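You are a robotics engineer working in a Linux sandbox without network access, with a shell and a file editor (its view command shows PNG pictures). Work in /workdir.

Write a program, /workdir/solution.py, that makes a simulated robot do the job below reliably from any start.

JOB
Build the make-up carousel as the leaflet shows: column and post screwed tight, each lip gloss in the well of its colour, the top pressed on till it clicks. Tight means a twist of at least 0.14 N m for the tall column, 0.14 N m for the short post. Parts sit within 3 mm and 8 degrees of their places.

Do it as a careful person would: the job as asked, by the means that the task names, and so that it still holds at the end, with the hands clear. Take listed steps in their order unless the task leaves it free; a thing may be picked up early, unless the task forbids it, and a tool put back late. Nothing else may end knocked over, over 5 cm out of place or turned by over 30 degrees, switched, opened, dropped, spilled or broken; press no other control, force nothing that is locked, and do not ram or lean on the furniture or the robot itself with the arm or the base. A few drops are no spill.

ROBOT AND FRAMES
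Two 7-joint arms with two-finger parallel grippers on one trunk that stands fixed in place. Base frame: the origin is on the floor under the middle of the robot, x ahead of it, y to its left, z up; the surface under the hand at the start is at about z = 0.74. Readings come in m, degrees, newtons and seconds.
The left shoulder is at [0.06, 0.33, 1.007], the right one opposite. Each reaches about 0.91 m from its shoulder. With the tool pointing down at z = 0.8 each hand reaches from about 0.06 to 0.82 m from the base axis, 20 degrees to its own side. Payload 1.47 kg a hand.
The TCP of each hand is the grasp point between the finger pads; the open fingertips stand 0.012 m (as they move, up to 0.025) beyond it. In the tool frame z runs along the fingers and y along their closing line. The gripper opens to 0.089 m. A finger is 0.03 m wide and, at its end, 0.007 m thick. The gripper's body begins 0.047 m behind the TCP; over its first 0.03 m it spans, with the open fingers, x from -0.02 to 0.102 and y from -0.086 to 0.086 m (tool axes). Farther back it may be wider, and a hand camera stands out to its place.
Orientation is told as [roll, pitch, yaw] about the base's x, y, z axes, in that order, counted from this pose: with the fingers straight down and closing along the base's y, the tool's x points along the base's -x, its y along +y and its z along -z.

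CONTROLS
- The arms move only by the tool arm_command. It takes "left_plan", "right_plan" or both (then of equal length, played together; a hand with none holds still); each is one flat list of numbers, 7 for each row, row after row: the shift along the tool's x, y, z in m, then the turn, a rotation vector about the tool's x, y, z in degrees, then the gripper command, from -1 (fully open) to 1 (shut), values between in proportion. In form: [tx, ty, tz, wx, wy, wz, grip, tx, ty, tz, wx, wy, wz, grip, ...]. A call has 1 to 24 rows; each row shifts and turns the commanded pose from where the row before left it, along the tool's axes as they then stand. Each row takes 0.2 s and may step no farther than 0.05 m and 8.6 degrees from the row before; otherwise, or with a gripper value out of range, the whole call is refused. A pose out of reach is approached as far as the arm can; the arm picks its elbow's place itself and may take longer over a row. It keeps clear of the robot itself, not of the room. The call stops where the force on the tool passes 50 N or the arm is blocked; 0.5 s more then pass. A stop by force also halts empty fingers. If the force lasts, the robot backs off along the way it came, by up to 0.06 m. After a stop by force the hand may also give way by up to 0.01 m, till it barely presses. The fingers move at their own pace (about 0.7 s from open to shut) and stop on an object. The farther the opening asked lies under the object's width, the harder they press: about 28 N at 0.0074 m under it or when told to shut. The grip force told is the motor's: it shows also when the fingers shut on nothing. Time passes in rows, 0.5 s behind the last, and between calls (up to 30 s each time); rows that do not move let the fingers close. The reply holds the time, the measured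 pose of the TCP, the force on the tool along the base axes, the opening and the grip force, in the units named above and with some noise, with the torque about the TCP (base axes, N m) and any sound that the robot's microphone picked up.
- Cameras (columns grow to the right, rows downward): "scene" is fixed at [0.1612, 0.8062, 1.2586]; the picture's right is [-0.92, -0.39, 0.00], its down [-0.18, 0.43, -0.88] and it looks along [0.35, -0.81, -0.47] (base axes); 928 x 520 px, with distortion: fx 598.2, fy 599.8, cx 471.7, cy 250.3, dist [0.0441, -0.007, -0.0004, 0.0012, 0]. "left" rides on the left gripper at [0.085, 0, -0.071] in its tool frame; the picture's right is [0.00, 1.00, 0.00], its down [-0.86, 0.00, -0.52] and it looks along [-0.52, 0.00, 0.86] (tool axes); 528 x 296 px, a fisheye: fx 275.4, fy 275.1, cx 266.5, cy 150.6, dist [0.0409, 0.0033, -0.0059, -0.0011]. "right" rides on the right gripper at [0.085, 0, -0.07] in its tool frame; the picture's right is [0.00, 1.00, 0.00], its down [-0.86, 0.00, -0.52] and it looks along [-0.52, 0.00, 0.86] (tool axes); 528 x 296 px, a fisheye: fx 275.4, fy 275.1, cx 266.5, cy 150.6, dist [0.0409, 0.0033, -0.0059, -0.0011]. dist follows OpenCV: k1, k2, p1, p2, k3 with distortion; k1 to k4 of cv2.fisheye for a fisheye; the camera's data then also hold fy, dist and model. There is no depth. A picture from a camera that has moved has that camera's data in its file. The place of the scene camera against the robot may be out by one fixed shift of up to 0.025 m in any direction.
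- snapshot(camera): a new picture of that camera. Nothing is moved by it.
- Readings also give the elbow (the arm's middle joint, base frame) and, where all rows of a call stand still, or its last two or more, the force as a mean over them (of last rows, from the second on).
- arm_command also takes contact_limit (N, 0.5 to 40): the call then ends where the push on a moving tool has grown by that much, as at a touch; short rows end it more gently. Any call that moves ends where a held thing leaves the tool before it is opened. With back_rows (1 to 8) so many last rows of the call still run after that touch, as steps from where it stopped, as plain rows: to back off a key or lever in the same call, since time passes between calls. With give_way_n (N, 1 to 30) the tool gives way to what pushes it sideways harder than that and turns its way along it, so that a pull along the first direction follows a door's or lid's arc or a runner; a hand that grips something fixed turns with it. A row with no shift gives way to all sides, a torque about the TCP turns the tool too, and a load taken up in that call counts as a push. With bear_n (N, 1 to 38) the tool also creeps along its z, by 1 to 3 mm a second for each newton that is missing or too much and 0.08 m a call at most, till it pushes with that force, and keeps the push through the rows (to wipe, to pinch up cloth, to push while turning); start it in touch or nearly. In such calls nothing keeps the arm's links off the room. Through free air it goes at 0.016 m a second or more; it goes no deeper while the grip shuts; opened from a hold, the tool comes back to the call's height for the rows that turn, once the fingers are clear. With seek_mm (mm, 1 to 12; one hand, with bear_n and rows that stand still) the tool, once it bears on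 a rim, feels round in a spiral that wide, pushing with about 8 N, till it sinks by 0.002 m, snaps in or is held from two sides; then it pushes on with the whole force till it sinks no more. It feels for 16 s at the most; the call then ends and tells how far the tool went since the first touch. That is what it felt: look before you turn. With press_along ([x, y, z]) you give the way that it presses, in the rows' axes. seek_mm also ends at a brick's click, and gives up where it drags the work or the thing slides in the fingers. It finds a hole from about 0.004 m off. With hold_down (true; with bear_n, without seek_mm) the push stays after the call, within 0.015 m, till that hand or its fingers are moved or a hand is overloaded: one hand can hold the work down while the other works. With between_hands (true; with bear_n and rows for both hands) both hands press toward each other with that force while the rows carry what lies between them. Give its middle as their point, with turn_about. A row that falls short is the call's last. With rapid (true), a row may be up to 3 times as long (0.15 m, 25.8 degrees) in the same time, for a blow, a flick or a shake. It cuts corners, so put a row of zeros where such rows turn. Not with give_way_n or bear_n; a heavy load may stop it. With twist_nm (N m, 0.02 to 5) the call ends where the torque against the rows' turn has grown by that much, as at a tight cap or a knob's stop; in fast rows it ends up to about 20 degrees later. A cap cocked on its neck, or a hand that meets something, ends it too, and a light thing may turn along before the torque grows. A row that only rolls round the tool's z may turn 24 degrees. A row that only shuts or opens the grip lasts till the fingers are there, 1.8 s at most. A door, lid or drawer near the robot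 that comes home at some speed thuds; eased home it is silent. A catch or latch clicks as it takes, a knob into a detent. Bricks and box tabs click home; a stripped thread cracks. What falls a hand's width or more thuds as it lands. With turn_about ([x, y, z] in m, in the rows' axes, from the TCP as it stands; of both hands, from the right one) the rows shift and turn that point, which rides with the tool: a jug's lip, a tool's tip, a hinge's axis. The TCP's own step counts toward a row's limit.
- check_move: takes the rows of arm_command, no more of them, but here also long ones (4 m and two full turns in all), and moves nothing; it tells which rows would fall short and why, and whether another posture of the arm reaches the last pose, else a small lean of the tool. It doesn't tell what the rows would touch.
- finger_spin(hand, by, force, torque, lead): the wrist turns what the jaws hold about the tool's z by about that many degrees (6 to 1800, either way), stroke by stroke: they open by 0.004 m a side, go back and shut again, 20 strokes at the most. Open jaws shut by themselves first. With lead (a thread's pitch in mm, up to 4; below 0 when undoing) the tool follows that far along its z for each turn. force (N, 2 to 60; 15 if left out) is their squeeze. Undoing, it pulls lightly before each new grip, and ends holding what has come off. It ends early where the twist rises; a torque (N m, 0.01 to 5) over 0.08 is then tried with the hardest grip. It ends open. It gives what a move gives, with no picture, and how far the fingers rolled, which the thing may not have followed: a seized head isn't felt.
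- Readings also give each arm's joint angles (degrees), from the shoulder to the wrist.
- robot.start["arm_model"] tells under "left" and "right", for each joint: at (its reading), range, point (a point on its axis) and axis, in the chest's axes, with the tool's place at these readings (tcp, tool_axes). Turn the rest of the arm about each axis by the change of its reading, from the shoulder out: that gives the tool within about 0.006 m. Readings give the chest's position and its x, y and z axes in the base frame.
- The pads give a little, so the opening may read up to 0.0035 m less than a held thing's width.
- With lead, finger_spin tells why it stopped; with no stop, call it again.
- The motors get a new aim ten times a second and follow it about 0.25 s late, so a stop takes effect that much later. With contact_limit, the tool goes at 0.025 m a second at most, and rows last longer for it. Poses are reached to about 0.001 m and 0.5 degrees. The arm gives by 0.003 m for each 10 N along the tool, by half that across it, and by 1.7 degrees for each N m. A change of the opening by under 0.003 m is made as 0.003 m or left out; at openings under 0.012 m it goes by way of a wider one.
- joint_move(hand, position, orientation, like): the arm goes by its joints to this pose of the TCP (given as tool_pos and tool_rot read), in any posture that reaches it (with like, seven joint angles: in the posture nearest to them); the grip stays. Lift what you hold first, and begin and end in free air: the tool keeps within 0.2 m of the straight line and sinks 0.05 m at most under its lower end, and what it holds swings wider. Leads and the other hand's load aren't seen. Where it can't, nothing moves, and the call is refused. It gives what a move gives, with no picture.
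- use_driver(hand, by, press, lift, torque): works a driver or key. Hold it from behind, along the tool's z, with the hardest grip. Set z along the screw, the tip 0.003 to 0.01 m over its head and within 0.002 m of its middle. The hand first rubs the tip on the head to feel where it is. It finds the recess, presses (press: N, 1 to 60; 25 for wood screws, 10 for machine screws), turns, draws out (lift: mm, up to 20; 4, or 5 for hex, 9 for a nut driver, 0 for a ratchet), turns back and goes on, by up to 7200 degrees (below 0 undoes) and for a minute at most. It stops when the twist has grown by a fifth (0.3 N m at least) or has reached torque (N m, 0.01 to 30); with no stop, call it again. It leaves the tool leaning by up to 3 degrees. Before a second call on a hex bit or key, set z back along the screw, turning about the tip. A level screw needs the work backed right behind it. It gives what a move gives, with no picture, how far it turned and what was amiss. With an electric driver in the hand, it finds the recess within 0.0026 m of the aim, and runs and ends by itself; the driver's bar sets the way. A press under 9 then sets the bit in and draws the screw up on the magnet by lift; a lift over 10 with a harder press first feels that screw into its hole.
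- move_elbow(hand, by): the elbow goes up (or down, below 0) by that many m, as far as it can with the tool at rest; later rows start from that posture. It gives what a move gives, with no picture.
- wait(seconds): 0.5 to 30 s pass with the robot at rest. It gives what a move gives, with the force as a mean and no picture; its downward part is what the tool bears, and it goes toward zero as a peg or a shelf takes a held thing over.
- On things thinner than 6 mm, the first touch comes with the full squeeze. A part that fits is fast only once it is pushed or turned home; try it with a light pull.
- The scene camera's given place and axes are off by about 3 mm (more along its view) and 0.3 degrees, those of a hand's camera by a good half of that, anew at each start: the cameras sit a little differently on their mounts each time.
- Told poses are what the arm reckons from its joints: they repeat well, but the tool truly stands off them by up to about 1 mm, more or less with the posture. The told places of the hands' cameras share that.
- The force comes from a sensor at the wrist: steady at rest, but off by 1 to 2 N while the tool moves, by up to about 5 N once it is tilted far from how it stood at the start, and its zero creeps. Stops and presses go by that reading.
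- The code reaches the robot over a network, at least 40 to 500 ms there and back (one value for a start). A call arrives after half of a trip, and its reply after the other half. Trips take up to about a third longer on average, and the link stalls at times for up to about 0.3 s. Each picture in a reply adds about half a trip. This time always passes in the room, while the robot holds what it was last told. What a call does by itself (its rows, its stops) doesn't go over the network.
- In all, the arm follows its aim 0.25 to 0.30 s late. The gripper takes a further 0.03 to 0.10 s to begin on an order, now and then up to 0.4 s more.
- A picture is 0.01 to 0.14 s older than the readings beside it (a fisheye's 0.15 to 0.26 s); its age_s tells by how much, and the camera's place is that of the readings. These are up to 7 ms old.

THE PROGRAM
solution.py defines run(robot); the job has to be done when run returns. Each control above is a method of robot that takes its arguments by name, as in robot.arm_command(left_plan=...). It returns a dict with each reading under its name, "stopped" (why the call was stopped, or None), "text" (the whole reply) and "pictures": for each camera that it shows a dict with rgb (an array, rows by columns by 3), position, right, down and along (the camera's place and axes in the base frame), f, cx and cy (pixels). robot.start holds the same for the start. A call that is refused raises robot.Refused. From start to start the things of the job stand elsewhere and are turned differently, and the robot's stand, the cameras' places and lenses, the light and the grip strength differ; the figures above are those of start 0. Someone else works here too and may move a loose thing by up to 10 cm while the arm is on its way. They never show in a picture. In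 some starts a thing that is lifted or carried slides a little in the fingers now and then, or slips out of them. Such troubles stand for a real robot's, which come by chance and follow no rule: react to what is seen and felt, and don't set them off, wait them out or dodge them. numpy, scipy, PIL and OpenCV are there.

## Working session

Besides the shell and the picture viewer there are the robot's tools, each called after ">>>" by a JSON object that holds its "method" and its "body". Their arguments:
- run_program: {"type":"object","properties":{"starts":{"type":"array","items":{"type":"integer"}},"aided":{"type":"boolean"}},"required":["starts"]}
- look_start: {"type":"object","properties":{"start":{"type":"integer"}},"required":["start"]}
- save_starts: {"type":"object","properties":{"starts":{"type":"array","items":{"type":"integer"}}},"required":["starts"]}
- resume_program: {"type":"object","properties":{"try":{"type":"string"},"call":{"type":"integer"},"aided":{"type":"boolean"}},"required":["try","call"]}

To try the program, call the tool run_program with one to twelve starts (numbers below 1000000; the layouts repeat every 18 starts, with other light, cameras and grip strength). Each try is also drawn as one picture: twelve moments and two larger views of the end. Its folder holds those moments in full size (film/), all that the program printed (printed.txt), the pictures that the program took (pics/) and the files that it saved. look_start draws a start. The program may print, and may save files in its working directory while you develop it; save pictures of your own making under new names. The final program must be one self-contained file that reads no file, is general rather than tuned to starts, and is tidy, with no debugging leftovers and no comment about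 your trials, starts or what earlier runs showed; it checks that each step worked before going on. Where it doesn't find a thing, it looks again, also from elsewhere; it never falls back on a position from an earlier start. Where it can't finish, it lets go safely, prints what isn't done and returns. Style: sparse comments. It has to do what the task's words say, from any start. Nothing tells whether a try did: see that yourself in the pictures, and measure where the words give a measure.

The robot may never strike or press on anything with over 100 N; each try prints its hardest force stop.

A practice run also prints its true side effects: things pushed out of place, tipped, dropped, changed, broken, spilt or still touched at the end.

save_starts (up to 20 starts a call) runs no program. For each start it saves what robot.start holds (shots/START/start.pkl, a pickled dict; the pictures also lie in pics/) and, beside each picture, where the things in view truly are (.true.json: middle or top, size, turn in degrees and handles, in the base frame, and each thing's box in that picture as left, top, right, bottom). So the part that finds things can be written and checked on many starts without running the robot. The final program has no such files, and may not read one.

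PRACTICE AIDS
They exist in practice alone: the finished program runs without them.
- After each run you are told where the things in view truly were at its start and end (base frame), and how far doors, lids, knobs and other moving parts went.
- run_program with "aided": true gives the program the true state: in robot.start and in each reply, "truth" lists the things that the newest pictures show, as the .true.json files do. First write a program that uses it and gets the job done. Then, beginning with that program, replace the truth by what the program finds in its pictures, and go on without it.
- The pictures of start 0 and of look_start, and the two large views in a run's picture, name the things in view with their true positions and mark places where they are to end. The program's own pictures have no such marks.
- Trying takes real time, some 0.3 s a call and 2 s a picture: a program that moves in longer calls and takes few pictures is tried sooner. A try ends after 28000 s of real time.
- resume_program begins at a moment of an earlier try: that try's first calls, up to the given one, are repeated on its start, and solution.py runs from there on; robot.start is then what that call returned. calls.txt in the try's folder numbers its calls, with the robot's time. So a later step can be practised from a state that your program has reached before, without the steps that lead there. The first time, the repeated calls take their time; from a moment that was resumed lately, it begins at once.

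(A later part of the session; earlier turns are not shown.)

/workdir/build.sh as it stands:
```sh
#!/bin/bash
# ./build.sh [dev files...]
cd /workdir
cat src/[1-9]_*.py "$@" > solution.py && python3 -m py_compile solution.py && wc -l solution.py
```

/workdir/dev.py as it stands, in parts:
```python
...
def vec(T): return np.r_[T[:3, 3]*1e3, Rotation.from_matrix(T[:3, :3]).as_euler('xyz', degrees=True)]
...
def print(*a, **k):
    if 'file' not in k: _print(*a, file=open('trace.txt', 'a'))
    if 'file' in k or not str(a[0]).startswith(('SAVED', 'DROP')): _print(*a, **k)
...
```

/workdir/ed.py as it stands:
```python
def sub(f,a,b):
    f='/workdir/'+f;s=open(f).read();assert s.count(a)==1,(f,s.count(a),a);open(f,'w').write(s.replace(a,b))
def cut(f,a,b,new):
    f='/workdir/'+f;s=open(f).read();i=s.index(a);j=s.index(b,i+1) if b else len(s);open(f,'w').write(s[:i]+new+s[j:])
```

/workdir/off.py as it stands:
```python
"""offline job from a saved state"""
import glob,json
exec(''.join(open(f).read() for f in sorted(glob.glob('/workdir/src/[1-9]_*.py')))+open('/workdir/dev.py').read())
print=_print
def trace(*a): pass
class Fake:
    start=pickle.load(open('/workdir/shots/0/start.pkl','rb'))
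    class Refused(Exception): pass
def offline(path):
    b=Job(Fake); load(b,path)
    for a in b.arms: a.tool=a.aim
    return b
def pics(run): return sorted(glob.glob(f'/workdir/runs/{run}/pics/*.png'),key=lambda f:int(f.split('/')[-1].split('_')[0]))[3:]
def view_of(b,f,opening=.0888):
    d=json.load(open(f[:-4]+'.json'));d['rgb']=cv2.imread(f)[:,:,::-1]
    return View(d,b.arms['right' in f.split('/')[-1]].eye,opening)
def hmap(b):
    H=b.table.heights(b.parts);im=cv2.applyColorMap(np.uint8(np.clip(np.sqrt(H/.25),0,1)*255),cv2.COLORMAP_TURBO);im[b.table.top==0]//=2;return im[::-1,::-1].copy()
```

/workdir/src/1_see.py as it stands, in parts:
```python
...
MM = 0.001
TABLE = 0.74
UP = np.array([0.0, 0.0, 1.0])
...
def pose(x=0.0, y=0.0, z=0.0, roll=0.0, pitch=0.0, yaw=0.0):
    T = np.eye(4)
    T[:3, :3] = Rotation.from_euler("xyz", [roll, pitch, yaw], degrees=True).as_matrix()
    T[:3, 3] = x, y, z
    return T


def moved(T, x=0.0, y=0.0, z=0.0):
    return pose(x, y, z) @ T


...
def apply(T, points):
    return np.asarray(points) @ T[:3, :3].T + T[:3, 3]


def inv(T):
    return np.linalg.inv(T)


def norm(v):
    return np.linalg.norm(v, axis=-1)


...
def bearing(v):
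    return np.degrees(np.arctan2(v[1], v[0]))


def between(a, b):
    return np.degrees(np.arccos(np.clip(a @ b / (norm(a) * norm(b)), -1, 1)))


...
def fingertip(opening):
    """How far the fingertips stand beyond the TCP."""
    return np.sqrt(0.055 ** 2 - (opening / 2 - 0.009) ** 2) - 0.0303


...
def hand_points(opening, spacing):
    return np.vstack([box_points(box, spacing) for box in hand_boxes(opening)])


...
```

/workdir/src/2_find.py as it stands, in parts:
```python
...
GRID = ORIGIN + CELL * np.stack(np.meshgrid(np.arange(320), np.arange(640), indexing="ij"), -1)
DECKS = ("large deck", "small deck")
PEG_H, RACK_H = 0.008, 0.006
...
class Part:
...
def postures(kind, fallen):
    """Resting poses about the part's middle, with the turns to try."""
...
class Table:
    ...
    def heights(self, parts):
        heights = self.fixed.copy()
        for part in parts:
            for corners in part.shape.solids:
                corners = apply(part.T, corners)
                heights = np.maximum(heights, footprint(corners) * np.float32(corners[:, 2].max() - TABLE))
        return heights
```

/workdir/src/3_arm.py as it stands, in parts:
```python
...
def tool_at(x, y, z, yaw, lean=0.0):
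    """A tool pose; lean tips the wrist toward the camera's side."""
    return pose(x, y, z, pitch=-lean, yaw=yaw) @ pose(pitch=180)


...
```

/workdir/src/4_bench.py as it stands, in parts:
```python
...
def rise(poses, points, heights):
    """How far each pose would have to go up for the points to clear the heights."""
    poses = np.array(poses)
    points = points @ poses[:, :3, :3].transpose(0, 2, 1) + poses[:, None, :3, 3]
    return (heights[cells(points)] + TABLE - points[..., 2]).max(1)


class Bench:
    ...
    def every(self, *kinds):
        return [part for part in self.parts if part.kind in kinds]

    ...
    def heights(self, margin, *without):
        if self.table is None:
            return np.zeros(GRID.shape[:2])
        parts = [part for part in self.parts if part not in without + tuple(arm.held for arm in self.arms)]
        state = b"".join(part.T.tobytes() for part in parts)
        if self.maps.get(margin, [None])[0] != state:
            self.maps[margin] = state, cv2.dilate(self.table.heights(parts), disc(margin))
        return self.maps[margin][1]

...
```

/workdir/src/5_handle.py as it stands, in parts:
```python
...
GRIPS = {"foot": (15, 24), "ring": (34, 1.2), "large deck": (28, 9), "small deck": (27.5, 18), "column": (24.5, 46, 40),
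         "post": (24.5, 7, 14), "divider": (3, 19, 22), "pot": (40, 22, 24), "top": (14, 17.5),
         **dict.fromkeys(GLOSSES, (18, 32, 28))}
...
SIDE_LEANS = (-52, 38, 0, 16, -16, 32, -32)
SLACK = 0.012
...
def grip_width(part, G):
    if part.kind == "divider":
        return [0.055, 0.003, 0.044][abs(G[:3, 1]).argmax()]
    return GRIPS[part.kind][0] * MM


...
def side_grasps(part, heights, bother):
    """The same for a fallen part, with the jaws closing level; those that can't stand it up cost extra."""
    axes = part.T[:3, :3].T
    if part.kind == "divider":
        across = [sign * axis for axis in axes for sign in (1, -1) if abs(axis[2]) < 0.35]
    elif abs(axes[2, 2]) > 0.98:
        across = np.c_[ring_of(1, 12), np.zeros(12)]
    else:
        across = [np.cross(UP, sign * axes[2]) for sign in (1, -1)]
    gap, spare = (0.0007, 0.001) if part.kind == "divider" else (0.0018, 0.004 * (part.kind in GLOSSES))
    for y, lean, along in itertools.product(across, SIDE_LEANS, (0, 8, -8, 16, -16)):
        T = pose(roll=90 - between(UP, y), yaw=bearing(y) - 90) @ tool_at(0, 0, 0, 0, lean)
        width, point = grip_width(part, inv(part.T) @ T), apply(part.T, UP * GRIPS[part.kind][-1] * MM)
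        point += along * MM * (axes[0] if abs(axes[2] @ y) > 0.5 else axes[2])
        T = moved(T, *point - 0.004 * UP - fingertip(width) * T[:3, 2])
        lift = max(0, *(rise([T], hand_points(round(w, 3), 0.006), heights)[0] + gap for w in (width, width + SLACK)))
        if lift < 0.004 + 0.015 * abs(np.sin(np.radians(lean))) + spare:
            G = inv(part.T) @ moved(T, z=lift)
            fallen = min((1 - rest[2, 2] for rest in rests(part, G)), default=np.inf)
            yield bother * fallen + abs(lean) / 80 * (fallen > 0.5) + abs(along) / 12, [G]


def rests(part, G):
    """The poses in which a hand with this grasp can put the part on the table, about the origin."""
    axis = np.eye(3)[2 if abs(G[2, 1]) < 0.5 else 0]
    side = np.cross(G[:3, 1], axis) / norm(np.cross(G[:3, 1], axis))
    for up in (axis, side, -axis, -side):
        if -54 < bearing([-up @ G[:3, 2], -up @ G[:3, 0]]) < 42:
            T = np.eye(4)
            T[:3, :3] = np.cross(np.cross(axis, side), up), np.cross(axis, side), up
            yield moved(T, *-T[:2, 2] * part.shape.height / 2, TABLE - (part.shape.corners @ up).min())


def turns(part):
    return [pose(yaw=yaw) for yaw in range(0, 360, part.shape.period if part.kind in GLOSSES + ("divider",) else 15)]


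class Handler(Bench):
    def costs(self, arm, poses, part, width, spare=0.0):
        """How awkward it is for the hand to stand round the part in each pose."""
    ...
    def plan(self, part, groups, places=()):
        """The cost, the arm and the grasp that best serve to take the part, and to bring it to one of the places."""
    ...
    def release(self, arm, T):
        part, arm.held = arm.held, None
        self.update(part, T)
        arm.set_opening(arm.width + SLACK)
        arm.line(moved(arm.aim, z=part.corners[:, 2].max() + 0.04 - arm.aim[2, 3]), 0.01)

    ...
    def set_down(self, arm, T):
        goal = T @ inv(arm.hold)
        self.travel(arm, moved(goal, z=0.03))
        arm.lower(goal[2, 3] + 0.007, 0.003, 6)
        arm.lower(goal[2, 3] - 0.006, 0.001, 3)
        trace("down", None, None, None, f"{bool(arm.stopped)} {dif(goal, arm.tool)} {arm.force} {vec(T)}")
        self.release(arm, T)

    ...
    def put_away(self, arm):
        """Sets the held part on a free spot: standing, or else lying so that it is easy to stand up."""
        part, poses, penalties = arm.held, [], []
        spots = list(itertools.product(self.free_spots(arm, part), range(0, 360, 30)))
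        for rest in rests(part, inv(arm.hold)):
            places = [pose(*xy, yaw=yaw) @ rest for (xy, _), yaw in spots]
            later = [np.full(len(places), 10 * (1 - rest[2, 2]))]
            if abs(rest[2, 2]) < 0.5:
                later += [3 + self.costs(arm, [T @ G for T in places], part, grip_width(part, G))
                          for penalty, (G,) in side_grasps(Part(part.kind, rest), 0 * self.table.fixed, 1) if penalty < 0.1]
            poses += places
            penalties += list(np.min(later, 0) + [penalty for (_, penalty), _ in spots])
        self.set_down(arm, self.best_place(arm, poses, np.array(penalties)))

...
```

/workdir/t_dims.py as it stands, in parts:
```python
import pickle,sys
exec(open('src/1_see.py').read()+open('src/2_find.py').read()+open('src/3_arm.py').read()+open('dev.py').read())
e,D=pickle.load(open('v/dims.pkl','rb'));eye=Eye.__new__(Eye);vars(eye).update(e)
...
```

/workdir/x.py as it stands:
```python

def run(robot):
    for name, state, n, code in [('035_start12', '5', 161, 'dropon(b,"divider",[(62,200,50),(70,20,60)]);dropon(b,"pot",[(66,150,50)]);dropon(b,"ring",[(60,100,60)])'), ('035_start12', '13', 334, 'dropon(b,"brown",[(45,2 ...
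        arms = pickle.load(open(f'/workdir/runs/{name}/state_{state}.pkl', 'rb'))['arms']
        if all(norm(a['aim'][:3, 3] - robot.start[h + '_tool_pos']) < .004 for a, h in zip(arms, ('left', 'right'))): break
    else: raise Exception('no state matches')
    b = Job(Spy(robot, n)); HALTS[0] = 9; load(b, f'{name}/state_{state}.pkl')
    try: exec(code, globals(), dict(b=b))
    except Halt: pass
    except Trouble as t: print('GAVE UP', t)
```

View /workdir/v/m.png

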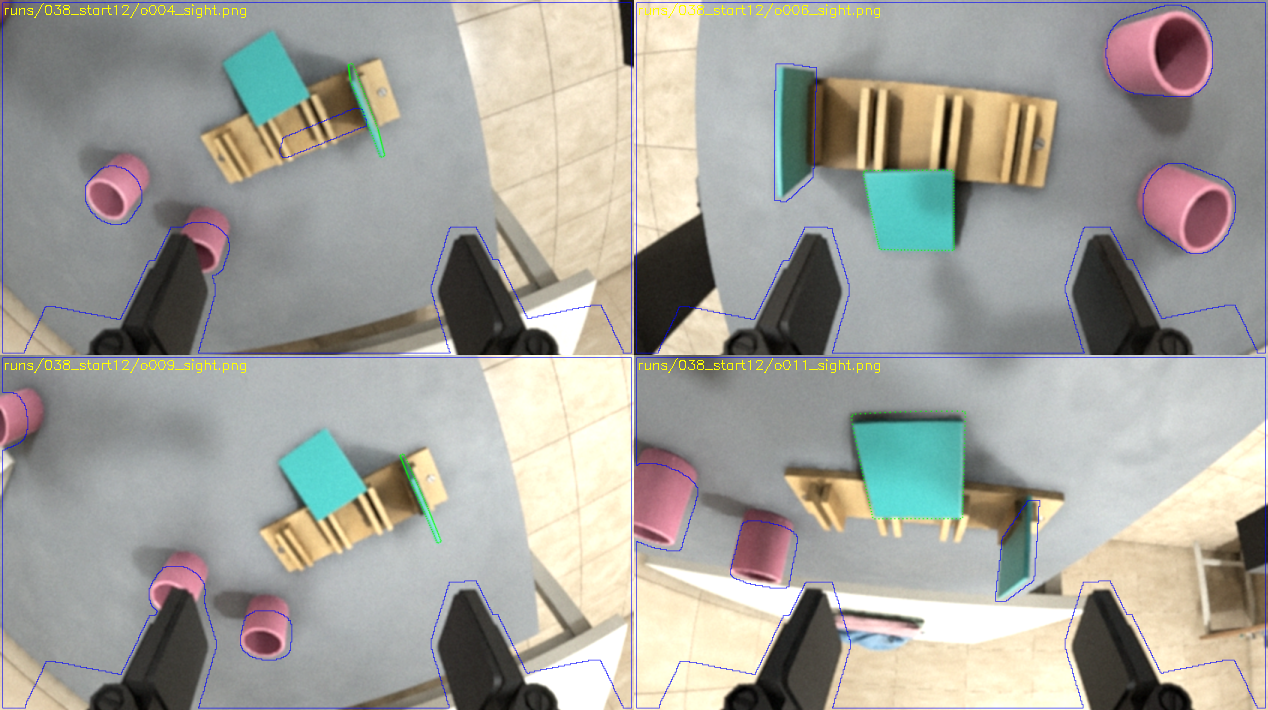

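```bash
cd /workdir && python3 - <<'E'
from ed import *
f='src/5_handle.py'
cut(f,'    gap, spare = (0.0007','def rests','''    for y, lean, along in itertools.product(across, SIDE_LEANS, (0, 8, -8, 16, -16)):
        T = pose(roll=90 - between(UP, y), yaw=bearing(y) - 90) @ tool_at(0, 0, 0, 0, lean)
        width, point = grip_width(part, inv(part.T) @ T), apply(part.T, UP * GRIPS[part.kind][-1] * MM)
        point += along * MM * (axes[0] if abs(axes[2] @ y) > 0.5 else axes[2])
        T = moved(T, *point - 0.004 * UP - fingertip(width) * T[:3, 2])
        gap = 0.0007 if part.kind == "divider" else 0.0018
        G = inv(part.T) @ moved(T, z=max(0, headroom(T, width, heights) + gap))
        x, aside, z = apply(inv(G), part.shape.edges[:, :3]).T
        bite = np.minimum(0.015 - abs(x), fingertip(width) - z)[abs(aside) > width / 2 - 0.0005].max(initial=0)
        if bite > 0.001:
            fallen = min((1 - rest[2, 2] for rest in rests(part, G)), default=np.inf)
            yield bother * fallen + abs(lean) / 80 * (fallen > 0.5) + abs(along) / 12 + 400 * max(0, 0.004 - bite), [G]


def headroom(T, width, heights):
    """How far the hand would have to go up to open and shut freely."""
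    return max(rise([T], hand_points(round(opening, 3), 0.006), heights)[0] for opening in (width, width + SLACK))


''')
cut(f,'''        for rest in rests(part, inv(arm.hold)):''','''            poses += places''','''        for rest in rests(part, inv(arm.hold)):
            fall = max(0, headroom(rest @ inv(arm.hold), arm.width, bare) + 0.0005)
            places = [pose(*xy, fall, yaw=yaw) @ rest for (xy, _), yaw in spots]
            later = [np.full(len(places), 10 * (1 - rest[2, 2]) + 500 * fall)]
            if abs(rest[2, 2]) < 0.5:
                later += [3 + 500 * fall + self.costs(arm, [T @ G for T in places], part, grip_width(part, G))
                          for penalty, (G,) in side_grasps(Part(part.kind, rest), bare, 2) if penalty < 1.2]
''')
sub(f,'part, poses, penalties = arm.held, [], []','part, poses, penalties, bare = arm.held, [], [], 0 * self.table.fixed')
sub(f,'''{arm.force} {vec(T)}")
        self.release(arm, T)''','''{arm.force} {vec(T)}")
        self.release(arm, moved(T, z=TABLE - apply(T, arm.held.shape.corners)[:, 2].min()))''')
E
./build.sh dev.py x.py; python3 - <<'E'
exec(open('/workdir/off.py').read())
b=offline('038_start12/state_trouble8.pkl'); p=b.doubted[0]
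def show(b,p,n=6):
    g=sorted(side_grasps(p,b.heights(0.,p),2.5),key=lambda g:g[0]); c,a,G=b.plan(p,g); print(p,len(g),'best',round(c,2),vec(p.T@G),np.round([x[0] for x in g[:n]],2)); return a,G
a,G=show(b,p)
b.set_down=lambda arm,T: print('down',vec(T),vec(T@inv(arm.hold)))
a.held,a.hold,a.width=p,inv(G),grip_width(p,G); t=time.time(); b.put_away(a); print(time.time()-t); a.held=None
for kind in ('post','pot','red','column','divider'):
    p=b.every(kind)[-1]; old=p.T; p.on=None; p.T=pose(.62,-.33,TABLE,yaw=200)@list(postures(kind,True))[-1][0]
    a,G=show(b,p); a.held,a.hold,a.width=p,inv(G),grip_width(p,G); t=time.time(); b.put_away(a); print(round(time.time()-t,1)); a.held=None; p.T=old
E
```

```text
1719 solution.py
divider 30 best 5.29 [533.9 322.3 768.3 177.5 -16.   96.6] [2.5 2.5 2.7 2.7 2.9 2.9]
down [510.5 287.5 744.3  90.    0.   90. ] [ 532.6  294.2  765.  -180.     5.5  -90. ]
0.3737187385559082
post 61 best 3.6 [ 625.1 -344.1  768.8 -180.   -52.   -70. ] [0.  0.7 1.3 1.4 2.5 2.5]
down [ 660.  -337.6  752.3   90.     0.    -0. ] [ 660.  -355.   768.8  180.   -52.    90. ]
0.5
pot 48 best 5.56 [ 620.2 -330.4  784.8  180.    38.   110. ] [0.7 1.  1.3 1.4 2.7 2.7]
down [ 657.5 -332.5  744.3    0.     0.   180. ] [ 657.5 -357.3  766.8  180.   -52.    90. ]
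0.5
red lip gloss 69 best 4.1 [ 619.8 -329.6  768.8 -180.   -52.   -70. ] [0.  0.  0.7 0.7 0.7 1.1]
down [ 630.  -407.5  740.     0.     0.   -30. ] [ 640.  -390.2  771.5  180.    38.    60. ]
0.5
column 67 best 4.1 [ 624.9 -343.4  768.8 -180.   -52.   -70. ] [0.  0.7 0.7 1.3 1.8 2.2]
down [ 650. -425.  740.    0.    0.   -0.] [ 650.  -408.4  783.4  180.    38.    90. ]
0.5
divider 44 best 5.39 [ 620.  -330.   763.8 -180.     0.    20. ] [3.2 3.2 3.6 3.6 3.6 3.6]
down [ 655.  -354.5  741.5   90.     0.   180. ] [ 655.  -332.5  763.8  180.     0.     0. ]
0.4
```

```bash
cd /workdir && python3 - <<'E'
from ed import *
f='src/5_handle.py'
sub(f,'''        if bite > 0.001:
            fallen = min((1 - rest[2, 2] for rest in rests(part, G)), default=np.inf)
            yield bother * fallen + abs(lean) / 80 * (fallen > 0.5) + abs(along) / 12 + 400 * max(0, 0.004 - bite), [G]
''','''        if bite > 0.0006:
            amiss = min((amiss for amiss, _ in rests(part, G, width)), default=np.inf)
            yield bother * amiss + abs(lean) / 80 * (amiss > 0.5) + abs(along) / 12 + 300 * max(0, 0.004 - bite), [G]
''')
cut(f,'def rests(','def turns','''def rests(part, G, width):
    """The poses over the origin in which a hand with this grasp can let go, and how far each is from standing."""
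    axis = np.eye(3)[2 if abs(G[2, 1]) < 0.5 else 0]
    side = np.cross(G[:3, 1], axis) / norm(np.cross(G[:3, 1], axis))
    for up in (axis, side, -axis, -side):
        if -54 < bearing([-up @ G[:3, 2], -up @ G[:3, 0]]) < 42:
            T = np.eye(4)
            T[:3, :3] = np.cross(np.cross(axis, side), up), np.cross(axis, side), up
            T = moved(T, *-T[:2, 2] * part.shape.height / 2, TABLE - (part.shape.corners @ up).min())
            fall = max(0, headroom(T @ G, width, BARE) + 0.0003)
            yield 1 - up[2] + 150 * fall, moved(T, z=fall)


''')
cut(f,'''        for rest in rests(part, inv(arm.hold)):''','''            poses += places''','''        for amiss, rest in rests(part, inv(arm.hold), arm.width):
            places = [pose(*xy, yaw=yaw) @ rest for (xy, _), yaw in spots]
            later = [np.full(len(places), 10 * amiss)]
            if abs(rest[2, 2]) < 0.5:
                later += [3 * amiss + self.costs(arm, [T @ G for T in places], part, grip_width(part, G))
                          for penalty, (G,) in side_grasps(Part(part.kind, rest), BARE, 8) if penalty < 1.2]
''')
sub(f,'part, poses, penalties, bare = arm.held, [], [], 0 * self.table.fixed','part, poses, penalties = arm.held, [], []')
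sub('src/2_find.py','DECKS = (','BARE = np.zeros(GRID.shape[:2], np.float32)\nDECKS = (')
sub('src/4_bench.py','return np.zeros(GRID.shape[:2])','return BARE')
E
python3 - <<'E'
exec(open('/workdir/off.py').read())
b=offline('035_start12/state_13.pkl')
for kind in ('post','pot','red','column','divider'):
    p=Part(kind,pose(.55,-.4,TABLE,yaw=200)@list(postures(kind,True))[-1][0])
    g=sorted(side_grasps(p,BARE,2.5),key=lambda g:g[0])
    for pen,(G,) in g[:4]: print(kind,round(pen,2),vec(p.T@G),[round(a,2) for a,_ in rests(p,G,grip_width(p,G))])
E
```

```text
post 0.0 [ 549.7 -399.1  768.8 -180.   -52.   -70. ] [np.float64(0.0), np.float64(1.0)]
post 0.0 [ 551.1 -403.1  770.4  180.    38.   110. ] [np.float64(0.0), np.float64(1.0)]
post 0.67 [ 546.9 -391.6  768.8 -180.   -52.   -70. ] [np.float64(0.0), np.float64(1.0)]
post 0.67 [ 548.4 -395.5  770.4  180.    38.   110. ] [np.float64(0.0), np.float64(1.0)]
pot 0.0 [ 543.3 -381.6  770.5 -180.   -52.   -70. ] [np.float64(0.0), np.float64(1.0)]
pot 0.0 [ 544.7 -385.4  774.6  180.    38.   110. ] [np.float64(0.0), np.float64(1.0)]
pot 0.67 [ 540.6 -374.1  770.5 -180.   -52.   -70. ] [np.float64(0.0), np.float64(1.0)]
pot 0.67 [ 546.  -389.1  770.5 -180.   -52.   -70. ] [np.float64(0.0), np.float64(1.0)]
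red 0.0 [ 544.4 -384.5  768.8 -180.   -52.   -70. ] [np.float64(0.0), np.float64(1.0)]
red 0.0 [ 545.8 -388.5  770.5  180.    38.   110. ] [np.float64(0.0), np.float64(1.0)]
red 0.67 [ 541.6 -377.   768.8 -180.   -52.   -70. ] [np.float64(0.0), np.float64(1.0)]
red 0.67 [ 547.1 -392.   768.8 -180.   -52.   -70. ] [np.float64(0.0), np.float64(1.0)]
column 0.0 [ 549.4 -398.3  768.8 -180.   -52.   -70. ] [np.float64(0.0), np.float64(1.0)]
column 0.0 [ 550.8 -402.3  770.4  180.    38.   110. ] [np.float64(0.0), np.float64(1.0)]
column 0.67 [ 546.7 -390.8  768.8 -180.   -52.   -70. ] [np.float64(0.0), np.float64(1.0)]
column 0.67 [ 552.1 -405.8  768.8 -180.   -52.   -70. ] [np.float64(0.0), np.float64(1.0)]
divider 0.81 [ 545.5 -387.6  766.9  180.    38.   110. ] [np.float64(0.0), np.float64(1.0)]
divider 0.83 [ 544.2 -384.1  765.8 -180.   -52.   -70. ] [np.float64(0.0), np.float64(1.0)]
divider 1.47 [ 542.7 -380.   766.9  180.    38.   110. ] [np.float64(0.0), np.float64(1.0)]
divider 1.47 [ 548.2 -395.1  766.9  180.    38.   110. ] [np.float64(0.0), np.float64(1.0)]
```

```bash
cd /workdir; ls; wc -l src/*
```

```text
__pycache__
build.sh
col.py
dev.py
devcam.py
ed.py
final.sh
full.sh
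m1.py
m2.py
meas.py
mont.py
multi.py
off.py
pics
res.sh
runs
shots
side.py
solution.py
src
src_035
start0
t2.py
t3.py
t4.py
t_ask.py
t_dims.py
t_find.py
t_gauge.py
t_plan.py
t_pot.py
t_q6.py
t_site.py
tr.sh
v
x.py
  424 src/1_see.py
  333 src/2_find.py
  143 src/3_arm.py
  233 src/4_bench.py
  241 src/5_handle.py
  216 src/6_job.py
 1590 total
```

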